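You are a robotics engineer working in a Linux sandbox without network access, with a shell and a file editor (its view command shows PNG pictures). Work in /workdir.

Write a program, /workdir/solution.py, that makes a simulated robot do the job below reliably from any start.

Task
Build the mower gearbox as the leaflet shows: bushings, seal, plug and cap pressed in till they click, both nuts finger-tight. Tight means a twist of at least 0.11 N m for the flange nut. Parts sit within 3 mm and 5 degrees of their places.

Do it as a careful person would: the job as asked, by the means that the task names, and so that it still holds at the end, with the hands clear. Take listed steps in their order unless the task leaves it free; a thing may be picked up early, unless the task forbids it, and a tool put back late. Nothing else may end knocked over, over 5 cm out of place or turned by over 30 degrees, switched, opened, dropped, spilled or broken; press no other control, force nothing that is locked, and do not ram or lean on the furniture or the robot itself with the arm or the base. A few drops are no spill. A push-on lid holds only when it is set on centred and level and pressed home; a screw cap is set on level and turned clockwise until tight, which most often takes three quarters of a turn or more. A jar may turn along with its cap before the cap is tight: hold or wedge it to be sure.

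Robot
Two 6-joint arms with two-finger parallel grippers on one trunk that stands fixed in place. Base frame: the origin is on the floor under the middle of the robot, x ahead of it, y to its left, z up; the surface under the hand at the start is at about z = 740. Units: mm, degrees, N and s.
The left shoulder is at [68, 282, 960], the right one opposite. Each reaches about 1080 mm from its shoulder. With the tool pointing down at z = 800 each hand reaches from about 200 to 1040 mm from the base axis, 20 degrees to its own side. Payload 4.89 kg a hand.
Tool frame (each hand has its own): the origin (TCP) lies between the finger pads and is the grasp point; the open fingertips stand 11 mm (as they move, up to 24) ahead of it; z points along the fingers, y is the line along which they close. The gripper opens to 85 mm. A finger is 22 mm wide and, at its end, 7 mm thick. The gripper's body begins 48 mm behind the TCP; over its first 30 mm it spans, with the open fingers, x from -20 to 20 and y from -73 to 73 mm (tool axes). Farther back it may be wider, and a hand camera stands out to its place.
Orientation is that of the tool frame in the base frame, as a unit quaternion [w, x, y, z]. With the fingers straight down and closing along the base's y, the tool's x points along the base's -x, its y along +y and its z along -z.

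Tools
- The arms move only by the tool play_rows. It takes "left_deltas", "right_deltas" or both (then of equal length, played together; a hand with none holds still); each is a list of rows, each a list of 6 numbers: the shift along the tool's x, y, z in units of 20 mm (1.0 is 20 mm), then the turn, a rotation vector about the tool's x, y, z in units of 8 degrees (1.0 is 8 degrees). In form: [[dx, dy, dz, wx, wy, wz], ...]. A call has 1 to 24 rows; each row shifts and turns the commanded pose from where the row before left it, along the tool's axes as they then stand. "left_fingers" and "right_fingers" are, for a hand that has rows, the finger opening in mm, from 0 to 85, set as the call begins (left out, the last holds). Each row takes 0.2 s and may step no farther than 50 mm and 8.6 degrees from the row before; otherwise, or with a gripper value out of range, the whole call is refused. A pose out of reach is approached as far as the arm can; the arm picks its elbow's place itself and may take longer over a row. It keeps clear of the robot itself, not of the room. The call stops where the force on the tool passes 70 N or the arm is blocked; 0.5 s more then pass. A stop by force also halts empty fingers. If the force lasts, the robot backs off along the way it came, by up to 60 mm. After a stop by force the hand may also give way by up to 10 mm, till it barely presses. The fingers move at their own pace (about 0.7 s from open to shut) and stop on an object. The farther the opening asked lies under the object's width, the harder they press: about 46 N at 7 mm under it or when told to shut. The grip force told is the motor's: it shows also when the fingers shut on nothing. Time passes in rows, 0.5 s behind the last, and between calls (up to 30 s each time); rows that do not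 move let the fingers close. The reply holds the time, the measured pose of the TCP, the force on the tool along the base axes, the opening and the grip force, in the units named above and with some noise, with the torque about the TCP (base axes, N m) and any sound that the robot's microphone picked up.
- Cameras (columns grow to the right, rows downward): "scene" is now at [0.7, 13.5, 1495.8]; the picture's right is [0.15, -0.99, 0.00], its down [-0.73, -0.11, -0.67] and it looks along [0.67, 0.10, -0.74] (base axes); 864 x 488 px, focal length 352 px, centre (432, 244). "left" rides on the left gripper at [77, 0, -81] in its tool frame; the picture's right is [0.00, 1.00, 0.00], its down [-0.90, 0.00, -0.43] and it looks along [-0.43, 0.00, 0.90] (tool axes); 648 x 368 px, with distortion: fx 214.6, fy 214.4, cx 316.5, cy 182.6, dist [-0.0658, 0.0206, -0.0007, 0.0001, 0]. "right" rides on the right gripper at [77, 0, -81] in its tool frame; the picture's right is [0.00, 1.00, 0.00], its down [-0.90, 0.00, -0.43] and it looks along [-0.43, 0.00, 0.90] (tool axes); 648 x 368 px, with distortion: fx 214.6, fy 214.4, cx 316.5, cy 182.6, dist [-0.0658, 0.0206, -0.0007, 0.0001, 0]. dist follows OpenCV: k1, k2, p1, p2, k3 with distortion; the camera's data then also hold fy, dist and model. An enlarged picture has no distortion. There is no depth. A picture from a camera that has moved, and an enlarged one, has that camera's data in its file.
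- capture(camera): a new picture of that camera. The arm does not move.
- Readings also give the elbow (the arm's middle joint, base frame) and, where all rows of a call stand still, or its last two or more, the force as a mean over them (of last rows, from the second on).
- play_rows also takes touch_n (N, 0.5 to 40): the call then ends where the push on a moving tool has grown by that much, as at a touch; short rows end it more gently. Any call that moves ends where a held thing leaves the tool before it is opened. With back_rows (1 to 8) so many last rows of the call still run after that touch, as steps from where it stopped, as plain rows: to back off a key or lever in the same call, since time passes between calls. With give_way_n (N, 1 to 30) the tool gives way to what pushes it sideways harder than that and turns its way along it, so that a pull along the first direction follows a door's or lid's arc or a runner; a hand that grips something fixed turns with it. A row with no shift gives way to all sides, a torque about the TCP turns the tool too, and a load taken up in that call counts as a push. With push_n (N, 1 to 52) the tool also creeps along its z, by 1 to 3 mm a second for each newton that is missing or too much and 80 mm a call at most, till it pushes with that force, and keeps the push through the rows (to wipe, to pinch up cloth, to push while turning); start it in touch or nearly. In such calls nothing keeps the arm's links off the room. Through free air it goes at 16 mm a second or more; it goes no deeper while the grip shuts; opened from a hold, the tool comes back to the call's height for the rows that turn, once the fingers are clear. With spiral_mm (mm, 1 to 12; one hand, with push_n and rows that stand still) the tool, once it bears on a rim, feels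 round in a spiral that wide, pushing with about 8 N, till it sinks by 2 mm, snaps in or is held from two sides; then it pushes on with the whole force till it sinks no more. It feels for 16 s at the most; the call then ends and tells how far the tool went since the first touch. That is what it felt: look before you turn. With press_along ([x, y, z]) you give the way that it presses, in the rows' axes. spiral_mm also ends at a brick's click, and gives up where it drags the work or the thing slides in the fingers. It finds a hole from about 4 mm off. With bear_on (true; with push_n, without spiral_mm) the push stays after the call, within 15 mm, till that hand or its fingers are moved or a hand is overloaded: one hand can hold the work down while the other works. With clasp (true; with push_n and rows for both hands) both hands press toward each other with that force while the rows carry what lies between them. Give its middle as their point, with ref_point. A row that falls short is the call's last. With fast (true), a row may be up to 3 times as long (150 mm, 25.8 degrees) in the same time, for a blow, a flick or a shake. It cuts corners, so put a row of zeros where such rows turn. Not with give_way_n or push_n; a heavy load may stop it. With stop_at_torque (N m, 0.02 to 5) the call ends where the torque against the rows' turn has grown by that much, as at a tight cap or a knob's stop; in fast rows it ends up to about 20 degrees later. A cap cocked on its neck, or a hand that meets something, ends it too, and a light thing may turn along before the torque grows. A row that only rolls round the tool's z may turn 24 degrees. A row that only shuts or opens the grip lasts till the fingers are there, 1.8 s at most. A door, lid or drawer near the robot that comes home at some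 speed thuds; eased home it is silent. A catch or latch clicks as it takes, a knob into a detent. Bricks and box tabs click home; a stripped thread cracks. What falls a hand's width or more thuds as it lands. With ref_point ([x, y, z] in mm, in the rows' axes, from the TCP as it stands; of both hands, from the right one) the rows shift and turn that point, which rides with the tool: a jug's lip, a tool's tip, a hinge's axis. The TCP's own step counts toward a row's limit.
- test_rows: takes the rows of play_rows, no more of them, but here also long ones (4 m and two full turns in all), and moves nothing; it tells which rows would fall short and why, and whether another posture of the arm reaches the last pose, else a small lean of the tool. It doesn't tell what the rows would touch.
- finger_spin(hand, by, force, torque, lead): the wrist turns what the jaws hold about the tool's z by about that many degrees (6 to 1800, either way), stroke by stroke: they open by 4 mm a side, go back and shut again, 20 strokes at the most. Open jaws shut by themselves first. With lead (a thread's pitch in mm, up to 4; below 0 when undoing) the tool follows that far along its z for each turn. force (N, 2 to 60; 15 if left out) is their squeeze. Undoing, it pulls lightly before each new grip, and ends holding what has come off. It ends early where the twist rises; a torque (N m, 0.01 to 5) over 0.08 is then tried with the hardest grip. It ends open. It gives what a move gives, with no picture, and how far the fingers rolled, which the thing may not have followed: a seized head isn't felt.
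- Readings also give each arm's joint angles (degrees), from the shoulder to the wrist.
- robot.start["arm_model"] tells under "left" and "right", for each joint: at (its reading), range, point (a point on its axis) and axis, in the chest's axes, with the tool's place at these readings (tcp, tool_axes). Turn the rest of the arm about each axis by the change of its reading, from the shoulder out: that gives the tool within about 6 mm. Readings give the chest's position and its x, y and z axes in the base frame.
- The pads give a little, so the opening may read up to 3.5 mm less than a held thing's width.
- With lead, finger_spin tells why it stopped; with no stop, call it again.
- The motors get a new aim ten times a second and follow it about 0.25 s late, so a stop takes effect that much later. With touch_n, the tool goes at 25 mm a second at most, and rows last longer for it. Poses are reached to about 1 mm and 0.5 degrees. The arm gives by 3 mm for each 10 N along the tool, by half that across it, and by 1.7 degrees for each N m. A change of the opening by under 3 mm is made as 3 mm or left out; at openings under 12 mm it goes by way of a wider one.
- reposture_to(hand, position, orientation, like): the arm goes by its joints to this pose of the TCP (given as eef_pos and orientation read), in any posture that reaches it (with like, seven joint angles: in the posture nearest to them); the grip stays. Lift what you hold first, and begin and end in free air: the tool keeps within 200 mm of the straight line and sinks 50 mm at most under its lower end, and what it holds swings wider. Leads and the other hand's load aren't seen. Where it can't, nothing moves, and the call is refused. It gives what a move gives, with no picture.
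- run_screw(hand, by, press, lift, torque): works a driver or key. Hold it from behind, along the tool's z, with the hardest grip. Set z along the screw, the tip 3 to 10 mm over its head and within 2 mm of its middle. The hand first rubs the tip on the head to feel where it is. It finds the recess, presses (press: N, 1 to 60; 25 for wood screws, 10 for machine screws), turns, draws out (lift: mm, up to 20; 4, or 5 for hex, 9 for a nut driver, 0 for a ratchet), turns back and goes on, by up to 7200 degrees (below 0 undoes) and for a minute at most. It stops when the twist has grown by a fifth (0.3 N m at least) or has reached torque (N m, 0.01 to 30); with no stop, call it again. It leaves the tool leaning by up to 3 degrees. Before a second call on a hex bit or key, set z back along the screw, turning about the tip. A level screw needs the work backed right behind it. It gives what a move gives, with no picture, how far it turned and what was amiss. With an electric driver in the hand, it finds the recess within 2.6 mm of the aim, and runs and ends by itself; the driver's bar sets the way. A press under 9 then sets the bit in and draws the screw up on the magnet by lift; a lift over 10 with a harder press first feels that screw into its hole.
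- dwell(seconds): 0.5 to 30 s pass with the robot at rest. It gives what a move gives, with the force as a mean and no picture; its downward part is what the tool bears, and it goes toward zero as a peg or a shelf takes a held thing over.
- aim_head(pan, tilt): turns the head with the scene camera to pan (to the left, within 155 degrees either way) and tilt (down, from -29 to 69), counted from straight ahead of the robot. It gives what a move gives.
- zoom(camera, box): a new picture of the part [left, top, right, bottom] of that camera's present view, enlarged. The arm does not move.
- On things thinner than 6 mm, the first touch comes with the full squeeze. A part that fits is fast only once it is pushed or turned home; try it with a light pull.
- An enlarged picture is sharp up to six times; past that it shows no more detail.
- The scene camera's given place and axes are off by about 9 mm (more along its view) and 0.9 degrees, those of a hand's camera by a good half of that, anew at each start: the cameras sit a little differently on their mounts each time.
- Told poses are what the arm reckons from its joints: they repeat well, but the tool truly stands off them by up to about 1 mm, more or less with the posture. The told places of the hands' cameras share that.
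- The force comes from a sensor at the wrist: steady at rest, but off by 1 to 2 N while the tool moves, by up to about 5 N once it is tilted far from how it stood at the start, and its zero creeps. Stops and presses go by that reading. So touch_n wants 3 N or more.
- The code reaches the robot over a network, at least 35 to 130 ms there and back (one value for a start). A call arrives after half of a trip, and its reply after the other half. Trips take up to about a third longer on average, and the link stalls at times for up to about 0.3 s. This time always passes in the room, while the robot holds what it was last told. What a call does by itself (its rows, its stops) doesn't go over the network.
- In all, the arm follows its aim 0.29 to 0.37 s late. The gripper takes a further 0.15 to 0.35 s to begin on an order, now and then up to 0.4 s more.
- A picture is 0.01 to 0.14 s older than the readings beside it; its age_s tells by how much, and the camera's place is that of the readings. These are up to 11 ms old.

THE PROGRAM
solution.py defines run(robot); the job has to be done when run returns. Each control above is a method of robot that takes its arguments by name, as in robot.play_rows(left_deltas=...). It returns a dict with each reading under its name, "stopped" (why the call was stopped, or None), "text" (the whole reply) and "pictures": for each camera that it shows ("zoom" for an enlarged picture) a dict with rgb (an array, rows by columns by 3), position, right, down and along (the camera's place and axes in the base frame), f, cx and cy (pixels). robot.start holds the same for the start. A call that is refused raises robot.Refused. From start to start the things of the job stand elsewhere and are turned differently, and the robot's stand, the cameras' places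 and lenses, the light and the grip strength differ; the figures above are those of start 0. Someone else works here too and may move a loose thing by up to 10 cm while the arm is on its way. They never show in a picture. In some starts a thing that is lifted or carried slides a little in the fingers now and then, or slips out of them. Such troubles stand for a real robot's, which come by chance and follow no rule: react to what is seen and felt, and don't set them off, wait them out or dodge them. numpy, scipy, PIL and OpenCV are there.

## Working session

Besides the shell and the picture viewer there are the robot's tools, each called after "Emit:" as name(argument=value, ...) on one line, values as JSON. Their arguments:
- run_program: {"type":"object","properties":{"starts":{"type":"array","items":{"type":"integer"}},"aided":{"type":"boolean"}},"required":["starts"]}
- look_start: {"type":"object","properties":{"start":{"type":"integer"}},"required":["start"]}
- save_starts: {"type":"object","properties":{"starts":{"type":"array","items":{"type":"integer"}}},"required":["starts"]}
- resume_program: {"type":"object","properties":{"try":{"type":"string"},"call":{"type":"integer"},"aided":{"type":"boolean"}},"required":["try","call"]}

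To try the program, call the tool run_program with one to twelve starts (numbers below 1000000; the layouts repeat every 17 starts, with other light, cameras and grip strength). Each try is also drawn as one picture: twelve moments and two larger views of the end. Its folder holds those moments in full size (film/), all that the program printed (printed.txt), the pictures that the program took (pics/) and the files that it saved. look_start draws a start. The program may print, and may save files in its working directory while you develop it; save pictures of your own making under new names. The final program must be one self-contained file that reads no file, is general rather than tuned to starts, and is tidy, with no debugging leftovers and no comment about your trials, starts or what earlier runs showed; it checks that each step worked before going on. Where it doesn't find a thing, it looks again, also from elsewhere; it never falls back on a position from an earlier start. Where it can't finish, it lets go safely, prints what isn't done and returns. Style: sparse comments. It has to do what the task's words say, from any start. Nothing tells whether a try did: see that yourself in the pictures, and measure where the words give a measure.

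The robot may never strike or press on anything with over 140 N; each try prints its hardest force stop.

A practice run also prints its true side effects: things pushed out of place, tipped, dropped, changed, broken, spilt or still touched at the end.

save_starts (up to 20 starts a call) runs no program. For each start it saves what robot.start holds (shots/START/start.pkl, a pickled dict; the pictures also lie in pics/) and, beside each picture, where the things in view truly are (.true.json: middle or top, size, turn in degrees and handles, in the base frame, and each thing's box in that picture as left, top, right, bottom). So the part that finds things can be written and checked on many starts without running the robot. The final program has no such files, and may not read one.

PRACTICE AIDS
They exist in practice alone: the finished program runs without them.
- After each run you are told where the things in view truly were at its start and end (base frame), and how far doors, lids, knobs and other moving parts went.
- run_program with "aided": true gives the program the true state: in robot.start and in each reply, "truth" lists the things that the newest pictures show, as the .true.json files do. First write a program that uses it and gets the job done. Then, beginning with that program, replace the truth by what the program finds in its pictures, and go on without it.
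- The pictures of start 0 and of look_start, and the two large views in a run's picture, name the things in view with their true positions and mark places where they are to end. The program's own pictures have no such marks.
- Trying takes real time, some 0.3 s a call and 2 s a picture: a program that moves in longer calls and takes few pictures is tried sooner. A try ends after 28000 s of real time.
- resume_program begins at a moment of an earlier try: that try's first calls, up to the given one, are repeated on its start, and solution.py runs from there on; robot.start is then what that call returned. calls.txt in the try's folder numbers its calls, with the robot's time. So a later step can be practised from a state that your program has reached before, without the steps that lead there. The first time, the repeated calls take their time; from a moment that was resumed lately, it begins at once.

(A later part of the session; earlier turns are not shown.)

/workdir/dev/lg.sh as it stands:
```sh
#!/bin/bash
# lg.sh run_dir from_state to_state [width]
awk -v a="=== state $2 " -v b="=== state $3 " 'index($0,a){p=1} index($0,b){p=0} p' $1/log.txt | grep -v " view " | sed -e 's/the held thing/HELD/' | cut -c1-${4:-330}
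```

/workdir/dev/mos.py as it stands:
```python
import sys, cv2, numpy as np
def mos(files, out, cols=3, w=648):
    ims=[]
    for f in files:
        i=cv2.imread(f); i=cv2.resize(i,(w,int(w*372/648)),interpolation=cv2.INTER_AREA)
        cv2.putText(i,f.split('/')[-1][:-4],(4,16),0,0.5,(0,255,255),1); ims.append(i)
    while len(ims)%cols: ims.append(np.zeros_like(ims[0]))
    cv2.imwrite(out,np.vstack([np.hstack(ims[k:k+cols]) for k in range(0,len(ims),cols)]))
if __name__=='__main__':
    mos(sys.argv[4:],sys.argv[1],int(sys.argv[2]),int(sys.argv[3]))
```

```bash
cd /workdir; cat > dev/lf.sh <<'E'
#!/bin/bash
/workdir/dev/lg.sh $1 $2 $3 999 | grep -v -E "^#[0-9]+ t=[0-9.]+ r=[0-9]+  (left|right)=[0-9]+ (right=[0-9]+ )?(left_fingers=[0-9.]+ |right_fingers=[0-9.]+ )?\[.*w[0-9.]+ $" | grep -v -E "^      (mem|second|inspect|gripped|plan) " | sed -e 's/; the commanded pose is now the measured one//; s/press_along=\[[^]]*\]/along/; s/ by=1800 force=20 torque=0.2 lead=1.2//; s/ r=[0-9]*//; s/the twist at the wrist rose to the torque asked for/TORQUE/; s/tool went since the first touch/went/; s/stopped in row \([0-9]*\) ([a-z]* hand)/row \1/' | cut -c1-${4:-230}
E
chmod +x dev/lf.sh; for s in 29 27; do echo "--- $s"; dev/lf.sh runs/018_start$s 10 99 | head -48; done
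```

```text
--- 29
=== state 10 at call 243
#248 t=445.0  touch_n=10 right=6 [856.7, -12.3, 768.7] F[0.3, 0.0, 0.2] w31.5 
      lower 0.18 [-0.41  0.37 -0.18  0.1   0.05  0.04]
      load flange nut 0.80 [-0.96  0.18  0.47  0.    0.    0.03] 0.00 [-0.89  0.21  0.4  -0.02  0.45 -0.34]
      case 0.84 [ 0.17  0.56 -0.35  0.    0.   -0.01] [691.35  70.38 764.65]
      load flange nut 0.77 [-0.7   0.11  0.95  0.    0.   -0.38] 0.01 [-0.6   0.12  0.8   0.01 -0.34 -0.26]
#256 t=456.1  touch_n=6 right=11 [648.0, 0.5, 838.6] F[-0.2, 0.3, -0.9] w14.0 row 5: TOUCH
      lower 13.62 [ -0.12  -0.17 -13.62  -0.01   0.02  -0.19]
#257 t=458.7  push_n=12 spiral_mm=3 right=12 [647.6, 0.1, 832.9] F[0.4, 0.5, 1.0] w14.0 the right went: [-0.5, -0.5, -5.4] | row 10: it sank and bears again, or is held from two sides
      spiral 7.92 [ 0.36  0.14 -7.92 -0.01  0.02 -0.19]
#260 t=525.3 finger_spin hand=right [646.8, -0.3, 832.0] F[0.4, -0.3, 0.0] w22.0 fingers rolled: 1100.0 | strokes: 7
      spin 6.00 [0.06, 0.07, 0.02]
#261 t=586.8 finger_spin hand=right [647.9, -0.2, 829.7] F[0.3, 0.6, -0.5] w22.0 fingers rolled: 900.0 | strokes: 6
      spin 3.70 [-0.07, 0.04, 0.0]
#262 t=611.7 finger_spin hand=right [648.2, -0.5, 829.4] F[0.5, -0.1, -0.6] w22.0 fingers rolled: 130.0 | strokes: 3 | stopped: TORQUE
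      spin 3.40 [0.03, 0.09, 0.0]
      TROUBLE the nut did not come tight
      case 0.74 [-0.73 -0.76 -0.24  0.   -0.    0.21] [691.94  69.51 764.76]
      verify flange nut 0.84 [  0.02   0.05  -1.74  -0.01   0.   -16.93]
#268 t=629.6 finger_spin hand=right [648.5, -1.1, 829.4] F[0.2, 0.3, -0.4] w22.0 fingers rolled: 1.0 | strokes: 2 | stopped: TORQUE
      spin 3.40 [-0.04, 0.03, 0.03]
      TROUBLE the nut did not come tight
      case 0.77 [-0.22  0.01 -0.16 -0.   -0.   -0.05] [691.89  69.29 764.84]
      verify flange nut 0.87 [ 0.02 -0.33 -2.15 -0.01  0.01 -5.3 ]
#274 t=646.7 finger_spin hand=right [648.1, -0.4, 829.6] F[0.1, 0.2, -0.5] w22.0 fingers rolled: 0.0 | strokes: 2 | stopped: TORQUE
      spin 3.60 [-0.02, 0.0, 0.02]
      TROUBLE the nut did not come tight
      case 0.79 [ 0.28 -0.22 -0.15 -0.   -0.   -0.01] [692.16  69.52 764.85]
      verify flange nut 0.86 [ 0.09 -0.04 -1.3  -0.02  0.    1.65]
#280 t=663.6 finger_spin hand=right [648.3, -1.1, 830.1] F[1.0, 0.0, 0.3] w22.0 fingers rolled: 0.0 | strokes: 2 | stopped: TORQUE
      spin 4.10 [0.02, 0.15, 0.01]
      TROUBLE the nut did not come tight
      case 0.78 [-0.06  0.13 -0.4  -0.   -0.    0.06] [692.01  69.49 764.6 ]
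      verify flange nut 0.79 [ 0.12 -0.13 -2.2   0.01  0.01  7.31]
#286 t=681.2 finger_spin hand=right [648.6, -1.2, 830.5] F[0.0, 0.5, 0.1] w23.2 fingers rolled: 1.0 | strokes: 2 | stopped: TORQUE
      spin 4.50 [-0.05, 0.01, 0.03]
      TROUBLE the nut did not come tight
      case 0.77 [ 0.02 -0.01 -0.26 -0.   -0.   -0.03] [692.03  69.51 764.74]
      verify flange nut 0.80 [ 0.29  0.1  -2.62 -0.    0.03 -3.85]
#292 t=701.1 finger_spin hand=right [648.0, -1.5, 835.4] F[0.7, 0.3, 0.2] w0.0 fingers rolled: 1.0 | strokes: 1 | stopped: the grip shut on nothing
      spin 9.40 [-0.03, 0.04, 0.0]
      TROUBLE the nut did not come tight
      case 0.78 [ 0.05 -0.17 -0.17 -0.   -0.    0.02] [692.21  69.52 764.83]
      verify flange nut 0.43 [-0.1  -0.31 -1.97 -0.01 -0.    6.45]
#298 t=709.8 finger_spin hand=right [648.4, -0.8, 835.5] F[0.0, 0.3, -0.1] w0.0 fingers rolled: 0.0 | strokes: 0 | stopped: the jaws are shut, and hold nothing
      spin 9.50 [-0.05, 0.0, 0.02]
      TROUBLE the nut did not come tight
      case 0.74 [-0.08 -0.01 -0.11 -0.   -0.    0.03] [692.2   69.44 764.89]
--- 27
=== state 10 at call 270
#275 t=456.4  touch_n=10 right=6 [730.8, -195.8, 767.9] F[0.1, -0.1, 0.3] w32.0 
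      lower 0.17 [-0.04  0.02 -0.17 -0.22  0.13  0.14]
      load flange nut 0.68 [-0.48  0.1   0.31 -0.    0.   -0.14] 0.04 [-0.18  0.03 -0.08 -0.01  1.7  -0.4 ]
      case 0.83 [-0.1  -0.08 -0.14 -0.    0.    0.05] [642.99  52.69 764.06]
      load flange nut 0.71 [-0.49  0.06  0.61 -0.    0.    0.26] 0.02 [-0.39  0.07  0.52 -0.01  1.07  0.06]
#283 t=468.6  touch_n=6 right=11 [697.1, 115.2, 832.0] F[0.0, 0.2, 0.9] w14.0 row 7: TOUCH
      lower 7.42 [ 0.32  0.11 -7.42  0.02  0.15  0.07]
#286 t=535.3 finger_spin hand=right [698.9, 114.7, 827.5] F[-0.1, -0.2, -0.6] w21.8 fingers rolled: 1090.0 | strokes: 7
      spin 2.30 [0.02, -0.01, -0.02]
#287 t=598.4 finger_spin hand=right [697.8, 114.4, 824.2] F[0.5, 0.1, -0.3] w21.8 fingers rolled: 900.0 | strokes: 6
      spin -1.00 [-0.03, 0.07, -0.03]
#288 t=623.4 finger_spin hand=right [697.9, 114.5, 823.6] F[0.5, 0.3, -0.6] w21.8 fingers rolled: 129.0 | strokes: 3 | stopped: TORQUE
      spin -1.60 [-0.06, 0.08, -0.01]
=== state 11 at call 289
#294 t=632.7  touch_n=10 right=6 [937.0, -147.7, 767.8] F[1.0, -0.6, 0.3] w32.0 
      lower -0.25 [ 0.57 -0.14  0.13 -0.05  0.06  0.22]
      load flange nut 0.73 [-0.35 -0.03  0.64 -0.   -0.   -0.3 ] 0.00 [-0.34 -0.01  0.62 -0.01  0.54 -0.51]
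      case 0.76 [ 0.23  0.8  -0.16 -0.   -0.   -0.54] [643.65  52.18 764.04]
      load flange nut 0.76 [-0.14 -0.03  0.26 -0.    0.   -0.05] 0.01 [-0.06 -0.02  0.16 -0.    0.35 -0.15]
#302 t=644.5  touch_n=6 right=11 [588.0, -11.3, 832.3] F[0.7, -0.1, 0.5] w14.0 row 7: TOUCH
      lower 7.18 [-1.65  0.48 -6.99 -0.02 -0.26  0.26]
      TROUBLE finger_spin was refused: the controller broke the call off; the robot may have moved
      TROUBLE a move ended early: ['right']
      case 0.84 [ 0.35  0.36 -0.18 -0.    0.    0.12] [643.85  51.73 764.02]
      verify flange nut 0.82 [ -0.02   0.    -1.84  -0.01   0.01 -17.12]
      TROUBLE finger_spin was refused: the controller broke the call off; the robot may have moved
#312 t=776.9  right=4 [608.6, -20.6, 899.1] F[0.3, 0.0, -0.2] w0.0 row 3: HELD left the tool
      TROUBLE a move ended early: row 3: HELD left the tool
      case 0.73 [ 2.76  0.72 -0.11  0.    0.    1.97] [643.51  48.9  764.09]
      verify flange nut 0.40 [ -0.47  -0.45  -1.41  -0.     0.02 -33.74]
      case 0.70 [ 0.26 -0.21  0.13  0.   -0.   -0.06] [643.22  48.72 764.33]
      verify flange nut 0.62 [-0.07  0.64 -0.55  0.   -0.01 27.97]
#320 t=785.7 finger_spin hand=right [591.9, -15.5, 835.0] F[1.1, 0.0, 0.3] w0.0 fingers rolled: 0.0 | strokes: 0 | stopped: the grip shut on nothing
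      spin 9.80 [-0.01, 0.15, -0.02]
      TROUBLE the nut did not come tight
      case 0.70 [ 0.13  0.15 -0.02  0.   -0.    0.38] [643.32  48.55 764.18]
      verify flange nut 0.42 [ 0.15  0.17 -0.77 -0.    0.   13.95]
      case 0.77 [ 0.15  0.04 -0.15 -0.   -0.   -0.04] [643.31  48.39 764.05]
      verify flange nut 0.38 [  0.38  -0.18  -1.26   0.02  -0.   -15.91]
      TROUBLE the flange nut is not where it was
      stock [] of 1
      gone rack [899.52 214.57 740.  ]
      large 0.95 [900.   214.59 740.  ] -0.12
      stock [('flange nut', [764.0, 512.0, 741.0])] of 1
      TROUBLE the flange nut is not where it was
      gone rack [900.   214.59 740.  ]
      large 0.97 [899.87 214.73 740.  ] -0.06
```

```bash
cd /workdir; for s in 27 19 25 31 18 29 26 23; do echo "--- $s"; dev/lg.sh runs/018_start$s -1 10 999 | sed -e 's/; the commanded pose is now the measured one//;s/ r=[0-9]*//' | grep -n -B3 -A7 -E "TROUBLE|thud" | grep -v "mem " | cut -c1-210 | head -44; done
```

```text
--- 27
163-#172 t=299.7  right=2 right_fingers=16.7 [625.2, -152.5, 779.0] F[-0.4, 0.3, -0.2] w26.9 
164-      gripped 26.90 52.20 [-0.4, 0.3, -0.2] [ 0.22 -0.24 -0.   -0.11 -0.01 -0.1 ]
165-#173 t=301.3  right=13 [625.7, -152.3, 890.5] F[-0.4, 0.1, -1.0] w16.4 stopped in row 4 (right hand): HELD left the tool
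166:      TROUBLE a move ended early: stopped in row 4 (right hand): HELD left the tool
167-      dropped cluster gear [ 625.99 -152.2   851.9 ]
168-#174 t=302.8  right=4 [673.1, -220.5, 985.4] F[-1.0, 0.2, -0.6] w16.4 
169-#176 t=304.6  right=5 [673.2, -80.2, 985.7] F[-0.2, 0.1, -0.6] w16.4 
170-      stock [('cluster gear', [625.0, -152.0, 740.0])] of 1
171-#178 t=306.8  right=6 [685.3, 97.3, 923.4] F[-0.4, 0.2, 0.4] w16.4 
172-      case 0.95 [ 0.49  0.14 -0.32 -0.    0.    0.12] [642.59  52.84 739.88]
173-      verify input shaft 0.74 [ 0.19 -0.24 -0.17 -0.04 -0.   -0.11]
--- 19
112-      lower 0.89 [ 0.35  0.22 -0.89  0.21 -0.14  0.06]
113-#134 t=239.4  left=2 left_fingers=5.0 [549.6, 166.8, 796.7] F[-0.3, 0.5, 0.3] w14.8 
114-      gripped 14.80 33.90 [-0.3, 0.5, 0.3] [ 0.35  0.22 -0.99  0.21 -0.14  0.06]
115:#135 t=242.1  left=16 [570.1, 69.2, 913.1] F[-1.1, -0.5, 0.0] w5.9 heard: thud | stopped in row 10 (left hand): HELD left the tool
116:      TROUBLE a move ended early: stopped in row 10 (left hand): HELD left the tool
117-      dropped input shaft [570.06  69.11 856.11]
118-#136 t=244.4  left=8 [609.7, -1.9, 988.2] F[-0.7, 0.0, 0.3] w5.9 
119-#138 t=246.2  left=5 [609.8, 137.7, 989.3] F[-1.5, 0.0, 0.0] w5.9 
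120-      gone flange nut [ 684.   -273.93  739.28]
121-      gone cluster gear [ 670.   -135.93  739.28]
122-      stock [('flange nut', [550.0, -288.0, 739.0]), ('input shaft', [562.0, 106.0, 740.0]), ('cluster gear', [669.0, -135.0, 740.0])] of 3
123-      plan input shaft left 13.54 300.00 0 33 [562.06 106.11 739.7 ]
--
276-      lower 0.38 [ 0.04 -0.43 -0.38  0.16 -0.16  0.04]
277-#256 t=424.6  right=2 right_fingers=66.0 [823.2, -266.3, 769.7] F[-1.0, 0.4, 1.5] w76.0 
278-      gripped 76.00 41.50 [-1.0, 0.4, 1.5] [ 0.04 -0.23 -0.38  0.08 -0.24  0.04]
279:#257 t=426.9  right=24 [755.4, -221.6, 888.4] F[0.4, 0.1, 0.2] w66.1 heard: thud | stopped in row 9 (right hand): HELD left the tool
280:      TROUBLE a move ended early: stopped in row 9 (right hand): HELD left the tool
281-      dropped cover [ 755.36 -221.71  858.9 ]
282-#258 t=429.4  right=9 [795.9, -290.1, 986.1] F[0.4, 0.0, 0.0] w66.1 
283-#260 t=431.2  right=5 [795.7, -149.2, 985.9] F[0.3, -0.2, 0.3] w66.1 
284-      gone cover [ 755.36 -221.71  740.4 ]
285-      large 0.94 [ 774.27 -241.3   740.4 ] 67.79
286-      stock [('flange nut', [550.0, -288.0, 739.0]), ('flange nut', [684.0, -274.0, 740.0])] of 1
287-      plan cover right 9.53 67.79 0 85 [ 774.27 -241.3   740.4 ]
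--- 25
232-#223 t=349.9  left=2 left_fingers=0.0 [775.0, 342.2, 777.8] F[0.1, -0.3, 0.1] w10.1 
233-      gripped 10.10 33.40 [0.1, -0.3, 0.1] [ 0.19  0.45 -0.    0.   -0.23  0.23]
234-#224 t=351.8  left=10 [760.8, 317.5, 894.4] F[0.2, 0.2, -0.2] w0.0 stopped in row 5 (left hand): HELD left the tool
235:      TROUBLE a move ended early: stopped in row 5 (left hand): HELD left the tool
236-      dropped dowel pin [761.07 317.57 857.5 ]
237-#225 t=353.4  left=4 [802.4, 247.1, 987.1] F[-0.2, 0.4, -0.4] w0.0 
238-#227 t=355.5  left=5 [802.8, 387.4, 987.1] F[-0.1, -0.6, 0.1] w0.0 
239-      gone flange nut [662.   256.53 740.31]
240-      stock [('flange nut', [673.0, -105.0, 739.0])] of 2
241-#229 t=358.9  left=11 [399.2, 518.3, 1010.7] F[0.2, -0.4, 0.4] w0.0 
242-#230 t=362.2  left=13 right=13 [435.9, 515.5, 973.9] F[-0.4, 0.1, -0.1] w0.0 [436.5, -3.8, 980.0] F[-0.1, -0.2, 0.0] w0.0 
--
254-#254 t=381.1  right=7 [400.0, -520.2, 1010.3] F[0.0, 0.5, -0.1] w0.0 
255-#255 t=384.0  left=11 left_fingers=28.0 [755.6, 58.2, 916.1] F[-0.1, 0.0, 0.0] w28.0 
256-      inspect dowel pin 0.00 [ 0.46 14.91 -0.  ] 0.00
257:      TROUBLE the dowel pin is not where it was
258-#257 t=387.9  left=15 [400.1, 519.7, 1008.5] F[0.4, -0.8, 0.3] w28.0 
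259-#258 t=391.1  left=11 right=11 [435.6, 406.1, 974.0] F[-0.5, 0.1, 0.1] w28.0 [436.8, -113.0, 982.4] F[0.1, 0.3, 0.0] w0.0 
260-#261 t=393.1  left=5 right=5 [610.9, 405.3, 973.6] F[-0.5, 0.0, -0.2] w28.0 [612.3, -113.7, 980.7] F[0.0, 0.2, 0.4] w0.0 
261-#264 t=395.0  left=5 right=5 [785.5, 405.5, 973.8] F[-0.2, -0.2, -0.2] w28.0 [787.5, -113.4, 980.7] F[-0.1, 0.1, -0.2] w0.0 
262-#267 t=397.1  left=5 right=5 [911.3, 405.9, 1041.4] F[-0.4, -0.1, 0.0] w28.0 [893.2, -134.0, 1045.5] F[0.0, 0.0, -0.2] w0.0 
263-#270 t=399.4  left=7 right=7 [893.3, 163.6, 1037.7] F[-0.3, 1.1, -0.2] w28.0 [911.5, -376.5, 1047.4] F[0.1, -0.4, -0.2] w0.0 
264-#273 t=401.4  left=5 right=5 [785.9, 145.4, 973.2] F[0.0, 0.2, 0.4] w28.0 [786.6, -372.4, 980.7] F[0.4, 0.1, 0.1] w0.0 
--
281-      large 0.98 [900.06 365.65 740.  ] 0.01
282-      gone flange nut [ 673.   -105.01  739.28]
283-      stock [('flange nut', [662.0, 256.0, 741.0]), ('flange nut', [673.0, -106.0, 740.0])] of 2
284:      TROUBLE the dowel pin was not found
285-#308 t=433.9  left=9 [401.5, 520.5, 1010.3] F[0.1, -0.3, -0.1] w28.0 
286-#309 t=435.8  right=6 [399.2, -519.5, 1010.8] F[0.1, 0.2, -0.2] w0.0 
287-#310 t=439.3  left=13 right=13 [435.9, 515.3, 974.2] F[-0.2, -0.1, 0.4] w28.0 [438.4, -3.7, 981.1] F[-0.3, 0.2, 0.3] w0.0 
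288-#313 t=442.1  left=5 right=5 [610.3, 515.3, 974.5] F[-0.2, 0.0, 0.0] w28.0 [612.5, -3.7, 980.7] F[0.3, 0.2, 0.1] w0.0 
289-#316 t=444.1  left=5 right=5 [784.9, 513.9, 973.2] F[0.0, 0.0, 0.1] w28.0 [787.0, -4.8, 980.7] F[-0.1, 0.3, -0.6] w0.0 
290-#319 t=446.9  left=5 right=5 [912.2, 510.8, 1042.1] F[-0.6, 0.2, 0.0] w28.0 [877.3, -38.9, 1040.5] F[-0.3, -0.8, -0.7] w0.0 
291-#322 t=449.2  left=7 right=7 [911.1, 262.8, 1041.0] F[0.1, 0.2, 0.0] w28.0 [911.5, -271.0, 1047.7] F[-0.1, 0.2, 0.3] w0.0 
--
295-      gone rack [900.06 365.65 740.  ]
296-      large 0.97 [900.29 365.64 740.  ] 0.04
297-      stock [] of 1
298:      TROUBLE the dowel pin was not found
299-#334 t=459.1  left=7 [399.6, 520.3, 1011.0] F[-0.1, -0.5, 0.2] w28.0 
300-#335 t=461.2  right=7 [399.5, -519.7, 1009.7] F[0.1, 0.8, 0.0] w0.0 
301-#336 t=464.1  left=11 right=11 [436.1, 405.7, 973.5] F[-0.2, -0.1, 0.3] w28.0 [437.1, -112.8, 981.6] F[0.4, 0.1, -0.1] w0.0 
302-#339 t=466.2  left=5 right=5 [611.4, 404.5, 973.7] F[0.0, 0.2, 0.0] w28.0 [612.3, -112.8, 981.1] F[0.0, 0.1, -0.4] w0.0 
--- 31
--- 18
116-#136 t=279.5  left=12 [728.2, 225.0, 932.0] F[0.1, -0.8, 0.5] w24.1 
117-      case 0.91 [ 0.1  -0.16  0.07 -0.   -0.    0.02] [761.97 202.42 740.97]
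118-      verify input shaft -0.02 [ 0.44 -0.56 -0.81  0.08  0.05  5.35]
119:      TROUBLE the input shaft is not where it was
120-#139 t=282.6  left=8 [755.1, 140.8, 993.3] F[-1.4, -0.5, -0.1] w24.1 
121-#141 t=284.5  left=5 [756.1, 281.1, 993.6] F[-0.7, -0.2, -0.1] w24.1 
122-      stock [] of 2
123-#143 t=288.3  left=11 [400.7, 520.2, 1009.2] F[-0.1, -0.8, 0.9] w24.1 
124-#144 t=291.7  left=13 right=13 [431.7, 515.7, 980.6] F[-0.5, 0.1, 1.3] w24.1 [437.9, -5.5, 973.1] F[-0.4, 0.2, 0.5] w0.0 
125-#147 t=293.8  left=5 right=5 [607.3, 515.2, 980.3] F[-0.3, -1.0, 0.9] w24.1 [615.0, -6.0, 972.2] F[-0.2, 0.4, 0.8] w0.0 
126-#150 t=296.1  left=5 right=5 [782.1, 515.7, 980.2] F[-1.1, -0.1, -0.6] w24.1 [788.4, -5.6, 972.8] F[-0.5, 0.1, 0.3] w0.0 
--
138-#168 t=313.6  right=7 [399.4, -519.0, 1011.1] F[0.0, 1.0, 0.1] w0.0 
139-#169 t=316.4  left=10 left_fingers=33.0 [747.5, 489.7, 951.2] F[-0.6, 0.1, -0.4] w32.9 
140-      inspect input shaft 0.30 [ -5.88 -14.45  -0.  ] 0.00
141:      TROUBLE the input shaft is not where it was
142-#171 t=319.5  left=9 [400.0, 518.3, 1009.7] F[-0.3, -0.6, 0.5] w32.9 
143-#172 t=322.5  left=11 right=11 [432.3, 405.1, 980.3] F[-1.0, 0.1, 1.1] w32.9 [441.6, -115.2, 971.9] F[-0.3, 0.1, 1.0] w0.0 
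144-#175 t=324.5  left=5 right=5 [607.2, 405.8, 980.2] F[-0.9, -0.2, 0.0] w32.9 [614.3, -116.3, 972.9] F[-0.1, 0.0, 0.1] w0.0 
145-#178 t=326.6  left=5 right=5 [782.3, 405.3, 980.4] F[-0.8, -0.6, 0.3] w32.9 [788.4, -115.0, 972.8] F[-0.2, 0.8, 0.6] w0.0 
146-#181 t=328.7  left=5 right=5 [906.3, 405.6, 1047.3] F[-0.8, -0.4, 0.2] w32.9 [896.4, -136.1, 1038.0] F[-0.2, 1.1, 0.6] w0.0 
147-#184 t=331.2  left=7 right=7 [887.3, 163.9, 1044.1] F[-0.2, 0.2, 1.1] w32.9 [915.1, -377.4, 1041.0] F[0.6, 1.3, 0.6] w0.0 
148-#187 t=333.2  left=5 right=5 [782.5, 145.0, 980.1] F[0.3, -0.8, 0.0] w32.9 [788.9, -375.1, 972.8] F[0.9, 0.1, 0.2] w0.0 
--
166-      gone rack [851.02 365.08 740.  ]
167-      large 0.90 [851.03 365.17 740.  ] 0.02
168-      stock [] of 1
169:      TROUBLE the input shaft was not found
170-#222 t=369.9  left=9 [398.5, 519.9, 1009.3] F[-0.8, -1.1, 0.8] w32.9 
171-#223 t=371.9  right=6 [399.4, -519.4, 1011.7] F[0.2, 0.8, 0.6] w0.0 
172-#224 t=375.4  left=13 right=13 [431.6, 515.0, 980.2] F[-1.0, -0.4, 0.3] w32.9 [440.7, -5.8, 970.4] F[0.2, 0.2, -0.1] w0.0 
173-#227 t=377.4  left=5 right=5 [607.3, 514.9, 980.4] F[-0.5, -0.2, 0.7] w32.9 [614.3, -6.1, 972.7] F[-0.4, 0.4, 0.4] w0.0 
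174-#230 t=379.5  left=5 right=5 [782.5, 514.9, 979.7] F[-0.8, -0.6, 0.8] w32.9 [788.9, -6.0, 972.1] F[0.6, 0.1, 0.5] w0.0 
175-#233 t=381.6  left=5 right=5 [906.6, 510.3, 1047.1] F[-1.2, -0.4, 0.6] w32.9 [881.5, -41.4, 1032.2] F[-0.4, 1.1, 0.4] w0.0 
176-#236 t=384.1  left=7 right=7 [907.8, 263.0, 1046.4] F[0.5, -0.6, 0.9] w32.9 [916.1, -272.8, 1040.2] F[0.0, 0.9, 0.8] w0.0 
--
181-      large 0.93 [850.4  365.02 740.  ] 0.02
182-      gone flange nut [777.    28.45 740.2 ]
183-      stock [('flange nut', [685.0, -255.0, 740.0]), ('flange nut', [777.0, 28.0, 740.0])] of 2
184:      TROUBLE the input shaft was not found
185-#248 t=396.3  left=7 [400.6, 519.8, 1011.8] F[-0.3, -0.6, 0.9] w32.9 
186-#249 t=398.5  right=7 [398.9, -519.9, 1011.5] F[-0.1, 0.1, 0.5] w0.0 
187-#250 t=401.5  left=11 right=11 [431.7, 404.8, 979.4] F[-0.3, 0.8, 0.7] w32.9 [439.6, -114.4, 970.8] F[0.3, 0.2, 0.7] w0.0 
188-#253 t=403.6  left=5 right=5 [607.6, 404.2, 980.0] F[-1.5, -0.5, 0.7] w32.9 [614.7, -116.1, 972.6] F[-1.0, 0.1, 1.1] w0.0 
--- 29
--- 26
--- 23
```

```bash
cd /workdir; dev/lg.sh runs/018_start18 -1 4 250 | sed -e 's/; the commanded pose is now the measured one//;s/ r=[0-9]*//' | head -122 | grep -v -E "^#[0-9]+ t=[0-9.]+  (left|right)=[0-9]+ (right=[0-9]+ )?(left_fingers=[0-9.]+ |right_fingers=[0-9.]+ )?\[.*w[0-9.]+ $" | cut -c1-220; ls runs/018_start18/v | grep jpg | tr '\n' ' '
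```

```text
=== state -1 at call 57
      burden [1.5 1.5] [[771.14 197.   740.  ]
 [726.   208.   740.  ]]
=== state 0 at call 57
      mem 289 cpu 18.19
      plan bushing left 9.77 270.00 0 40 [824.   116.88 740.03]
      inspect bushing 0.97 [ 2.54 -1.2   0.9 ] 0.00
      second 0.82 [-0.55  0.28  0.1 ]
#62 t=110.3  touch_n=10 left=5 [826.8, 115.3, 771.5] F[-0.6, 0.3, 0.9] w40.0 
      lower 0.20 [-0.37  0.26 -0.2  -0.32  0.   -0.  ]
      gripped 21.10 31.90 [-1.0, 0.0, 0.9] [-0.37  0.26 -0.3   0.24 -0.08  0.08]
      load bushing 0.79 [-1.31  0.9   1.19 -0.    0.   -0.03] -0.00 [-1.05  0.9   0.82 -0.    1.01 -0.03]
      case 0.96 [-0.47  0.42 -0.2  -0.    0.   -0.04] [770.73 197.48 740.7 ]
      load bushing 0.85 [-0.99 -0.01  1.35 -0.    0.   -0.02] 0.00 [-0.61 -0.02  0.86  0.    1.4  -0.02]
#70 t=123.4  touch_n=8 left=8 [726.4, 202.5, 776.9] F[0.6, -0.8, 1.5] w21.1 stopped in row 6 (left hand): TOUCH
      lower 1.22 [-0.24 -0.25 -1.22 -0.14 -0.04  0.01]
#74 t=129.9  touch_n=4 left=8 [726.2, 203.5, 781.5] F[-0.9, 0.7, 1.5] w0.0 stopped in row 6 (left hand): TOUCH
      lower 1.20 [-0.07 -0.05 -1.2  -0.34  0.02  0.01]
#75 t=133.1  push_n=50 left=12 [726.4, 203.6, 780.1] F[-14.7, 3.5, 51.2] w0.0 heard: snap
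      press bushing -0.20 True
=== state 1 at call 76
      mem 289 cpu 19.78
      plan bushing left 12.46 315.00 0 40 [729.    74.88 740.03]
      inspect bushing 0.97 [ 2.93 -0.44  0.89] 0.00
      second 0.83 [-0.41  0.35  0.23]
#81 t=142.6  touch_n=10 left=5 [732.4, 74.3, 772.0] F[-0.1, -0.6, 0.6] w40.0 
      lower 0.70 [-0.43  0.24 -0.7  -0.11  0.04 -0.08]
      gripped 21.80 33.40 [0.1, -0.6, 0.7] [-0.43  0.24 -0.7  -0.11  0.04 -0.08]
      load bushing 0.82 [-1.38  0.85  0.9  -0.    0.    0.01] 0.00 [-1.13  0.85  0.52 -0.01  1.09  0.01]
      case 0.96 [ 0.24 -0.01 -0.03 -0.    0.    0.06] [770.96 197.43 740.87]
      load bushing 0.85 [-1.04  0.05  1.36 -0.    0.    0.01] -0.00 [-0.57  0.04  0.73 -0.    1.4  -0.  ]
#89 t=154.1  touch_n=8 left=8 [764.0, 197.2, 781.6] F[-1.6, -0.1, -0.3] w21.8 stopped in row 5 (left hand): TOUCH
      lower 5.88 [ 0.03 -0.25 -5.88 -0.01  0.08 -0.16]
#90 t=171.7  push_n=12 spiral_mm=3 left=12 [761.1, 195.0, 776.9] F[2.6, -2.7, 7.2] w21.8 the left tool went since the first touch: [-3.1, -2.0, 0.0]
      spiral 1.18 [ 2.61 -2.82 -1.18  0.07 -0.5  -0.73]
#94 t=178.2  touch_n=4 left=6 [763.6, 198.9, 781.6] F[0.2, 0.6, 1.5] w0.0 stopped in row 4 (left hand): TOUCH
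      lower 1.30 [ 0.48  0.48 -1.3   0.12  0.11  0.46]
#95 t=181.4  push_n=50 left=12 [763.8, 198.9, 780.3] F[-14.7, 3.6, 50.2] w0.0 heard: snap
      press bushing -0.00 True
=== state 2 at call 96
      mem 289 cpu 21.39
      plan bushing left 13.60 15.00 0 40 [797.   508.3  739.66]
      inspect bushing 0.97 [-0.04  0.07  1.25] 0.00
      second 0.81 [-0.41  0.58  0.13]
#101 t=191.4  touch_n=10 left=5 [797.3, 508.3, 770.7] F[-0.9, 0.0, 0.4] w40.0 
      lower -0.59 [-0.31 -0.15  0.59  0.1   0.13 -0.06]
      gripped 21.80 33.40 [-0.9, 0.3, 0.4] [-0.31 -0.15  0.59  0.1   0.13 -0.06]
      load bushing 0.83 [-1.02  0.9   1.24 -0.    0.   -0.01] -0.00 [-0.84  0.9   0.93 -0.    1.06 -0.01]
      case 0.93 [-1.83 -3.19 -0.38 -0.    0.    0.39] [768.72 194.52 740.52]
      load bushing 0.83 [-1.05  0.02  1.37  0.    0.   -0.01] 0.00 [-0.67  0.01  0.84  0.    1.34 -0.01]
#109 t=203.0  touch_n=8 left=8 [800.1, 189.6, 780.7] F[-1.3, -0.3, -0.1] w21.8 stopped in row 5 (left hand): TOUCH
      lower 5.81 [-0.43 -0.04 -5.81 -0.21 -0.12 -0.16]
#110 t=221.0  push_n=12 spiral_mm=3 left=12 [798.3, 192.5, 776.2] F[-3.6, -4.8, 9.5] w21.5 the left tool went since the first touch: [-1.7, 2.7, 0.0]
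      spiral 1.31 [ 1.71  2.62 -1.31 -0.1  -0.13  0.07]
#114 t=227.8  touch_n=4 left=6 [800.3, 191.1, 781.5] F[-0.7, -0.4, 1.0] w0.0 stopped in row 4 (left hand): TOUCH
      lower 1.20 [-0.76  0.63 -1.2  -0.    0.   -0.11]
#115 t=231.0  push_n=50 left=12 [800.8, 191.0, 780.2] F[-12.4, 0.6, 50.5] w0.0 heard: snap
      press bushing -0.10 True
=== state 3 at call 116
      mem 289 cpu 22.91
      plan input shaft left 12.44 352.50 -12 33 [941.   239.3  739.66]
      inspect input shaft 0.74 [-0.33  0.71  1.21] 0.00
      second 0.76 [-0.18  0.52 -0.01]
#121 t=242.1  touch_n=10 left=16 [935.1, 240.6, 796.6] F[-0.7, -0.4, 1.6] w32.9 
      lower 0.25 [ 0.55 -0.14 -0.37 -0.18  0.05  0.25]
      gripped 14.80 30.00 [-0.5, -0.2, 0.9] [ 0.52 -0.04 -0.57 -0.22  0.05 -0.1 ]
      load input shaft 0.28 [-0.14 -0.4   0.15 -0.    0.    1.23] 0.18 [  2.84  -0.19  -1.39  -0.04 -21.56   0.15]
      case 0.91 [-2.12  3.13  0.01  0.    0.   -3.35] [767.01 197.89 740.91]
      load input shaft 0.47 [ 1.81  0.22 -1.07 -0.02 -0.   -1.36] 0.01 [ 1.83  0.22 -1.24 -0.06 -0.29 -1.03]
#129 t=254.1  touch_n=8 left=10 [728.8, 203.2, 812.2] F[0.0, -0.2, 1.1] w14.8 stopped in row 5 (left hand): TOUCH
      lower 13.69 [  1.5    0.32 -13.64  -0.18   0.01   0.05]
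#130 t=261.9  push_n=12 spiral_mm=3 press_along=[-0.16706568522764947, 0.001715211835526066, 0.9859442757416755] left=12 [730.4, 207.0, 804.8] F[-0.4, -0.5, 1.3] w14.8 the left tool went since the first touch: [2.0, 3.4,
      spiral 6.29 [ 0.73  4.43 -6.27  0.12  1.38 -0.71]
#131 t=272.1  push_n=12 spiral_mm=3 press_along=[-0.190764625311286, 0.0015988265933487636, 0.9816345050391054] left=12 [730.2, 208.8, 799.8] F[-0.6, -0.1, 1.8] w14.8 the left tool went since the first touch: [-0.3, 2.2,
      spiral 1.29 [ 1.26  1.47 -1.1   0.63  1.51 -2.09]
      case 0.83 [-5.89  3.67 -0.06  0.    0.   -0.4 ] [761.9  202.59 740.84]
      verify input shaft 0.18 [ 0.36  0.41  0.57  0.04 -0.01 22.25]
      case 0.91 [ 0.1  -0.16  0.07 -0.   -0.    0.02] [761.97 202.42 740.97]
      verify input shaft -0.02 [ 0.44 -0.56 -0.81  0.08  0.05  5.35]
      TROUBLE the input shaft is not where it was
      stock [] of 2
000_inspect.jpg 001_second.jpg 002_load.jpg 003_case.jpg 004_load.jpg 005_inspect.jpg 006_second.jpg 007_load.jpg 008_case.jpg 009_load.jpg 010_inspect.jpg 011_second.jpg 012_load.jpg 013_case.jpg 014_load.jpg 015_inspect.jpg 016_second.jpg 017_load.jpg 018_case.jpg 019_load.jpg 020_case.jpg 021_verify.jpg 022_case.jpg 023_verify.jpg 024_inspect.jpg 
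```

```bash
cd /workdir; grep -E "calibrated|bench |stock" runs/018_start*/log.txt | awk '!/stock/ || /of 1[0-9]/' | cut -c14-190 | grep -v stock
```

```text
t18/log.txt:      calibrated left case 0.92 [-0.8  -0.78  8.75 -0.08  0.12 -0.03] 739.66 [0.13 0.08]
t18/log.txt:      calibrated right cover 0.85 [ 0.51 -2.72 -2.47  0.26  0.38  0.17] 740.03 [0.11 0.06]
t18/log.txt:      bench right 0.17 740.20
t18/log.txt:      bench left 1.24 740.90
t19/log.txt:      calibrated left case 0.92 [ 0.94  2.38  4.81 -0.21  0.34  0.19] 738.68 [0.1  0.07]
t19/log.txt:      calibrated right cover 0.87 [-2.82  2.61  0.88 -0.36  0.03  0.25] 739.28 [0.11 0.08]
t19/log.txt:      bench right 1.12 740.40
t19/log.txt:      bench left 1.02 739.70
t23/log.txt:      calibrated left case 0.94 [-0.13 -3.05 10.01  0.22  0.42 -0.04] 739.98 [0.08 0.01]
t23/log.txt:      calibrated right cover 0.87 [ 5.01  0.73 -3.49 -0.67  0.09 -0.25] 739.49 [0.09 0.01]
t23/log.txt:      bench right 0.91 740.40
t23/log.txt:      bench left 0.12 740.10
t25/log.txt:      calibrated left case 0.93 [-0.99  0.59  1.67 -0.17 -0.06 -0.32] 740.31 [0.1  0.05]
t25/log.txt:      calibrated right cover 0.83 [-2.77 -3.93  6.6   0.13 -0.53 -0.32] 739.28 [0.16 0.08]
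t25/log.txt:      bench right 1.02 740.30
t25/log.txt:      bench left 0.59 740.90
t26/log.txt:      calibrated left case 0.93 [-3.96  6.22 -9.97  0.28 -0.34  0.05] 739.62 [0.1  0.07]
t26/log.txt:      calibrated right cover 0.86 [  0.32   2.37 -10.16   0.04  -0.11   0.25] 740.15 [0.15 0.09]
t26/log.txt:      bench right 0.35 740.50
t26/log.txt:      bench left 1.18 740.80
t27/log.txt:      calibrated left cover 0.85 [ 3.94 -1.13  6.17 -0.06  0.26  0.03] 739.94 [0.11 0.06]
t27/log.txt:      calibrated right cover 0.88 [-0.53 -3.67 -3.17 -0.04 -0.17 -0.22] 739.97 [0.13 0.03]
t27/log.txt:      bench right 0.23 740.20
t27/log.txt:      bench left 0.86 740.80
t29/log.txt:      calibrated left case 0.94 [-0.8  -3.62 -7.6  -0.26 -0.26 -0.15] 738.48 [0.08 0.03]
t29/log.txt:      calibrated right case 0.93 [-0.21 -3.22  0.71  0.62 -0.39  0.37] 740.14 [0.08 0.02]
t29/log.txt:      bench right 0.86 741.00
t29/log.txt:      bench left 1.82 740.30
t31/log.txt:      calibrated left case 0.93 [-5.38  3.57 -0.08 -0.08  0.    0.08] 740.40 [0.06 0.02]
t31/log.txt:      calibrated right cover 0.88 [ 0.51  1.57  1.83  0.05 -0.15 -0.33] 739.61 [0.12 0.08]
t31/log.txt:      bench right 1.09 740.70
t31/log.txt:      bench left 0.30 740.70
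```

```bash
cd /workdir; python3 dev/mos.py /tmp/a.png 3 600 runs/018_start18/v/{002,004,009,016,017,019,020,021,022}*.jpg
```

```text
(no output)
```

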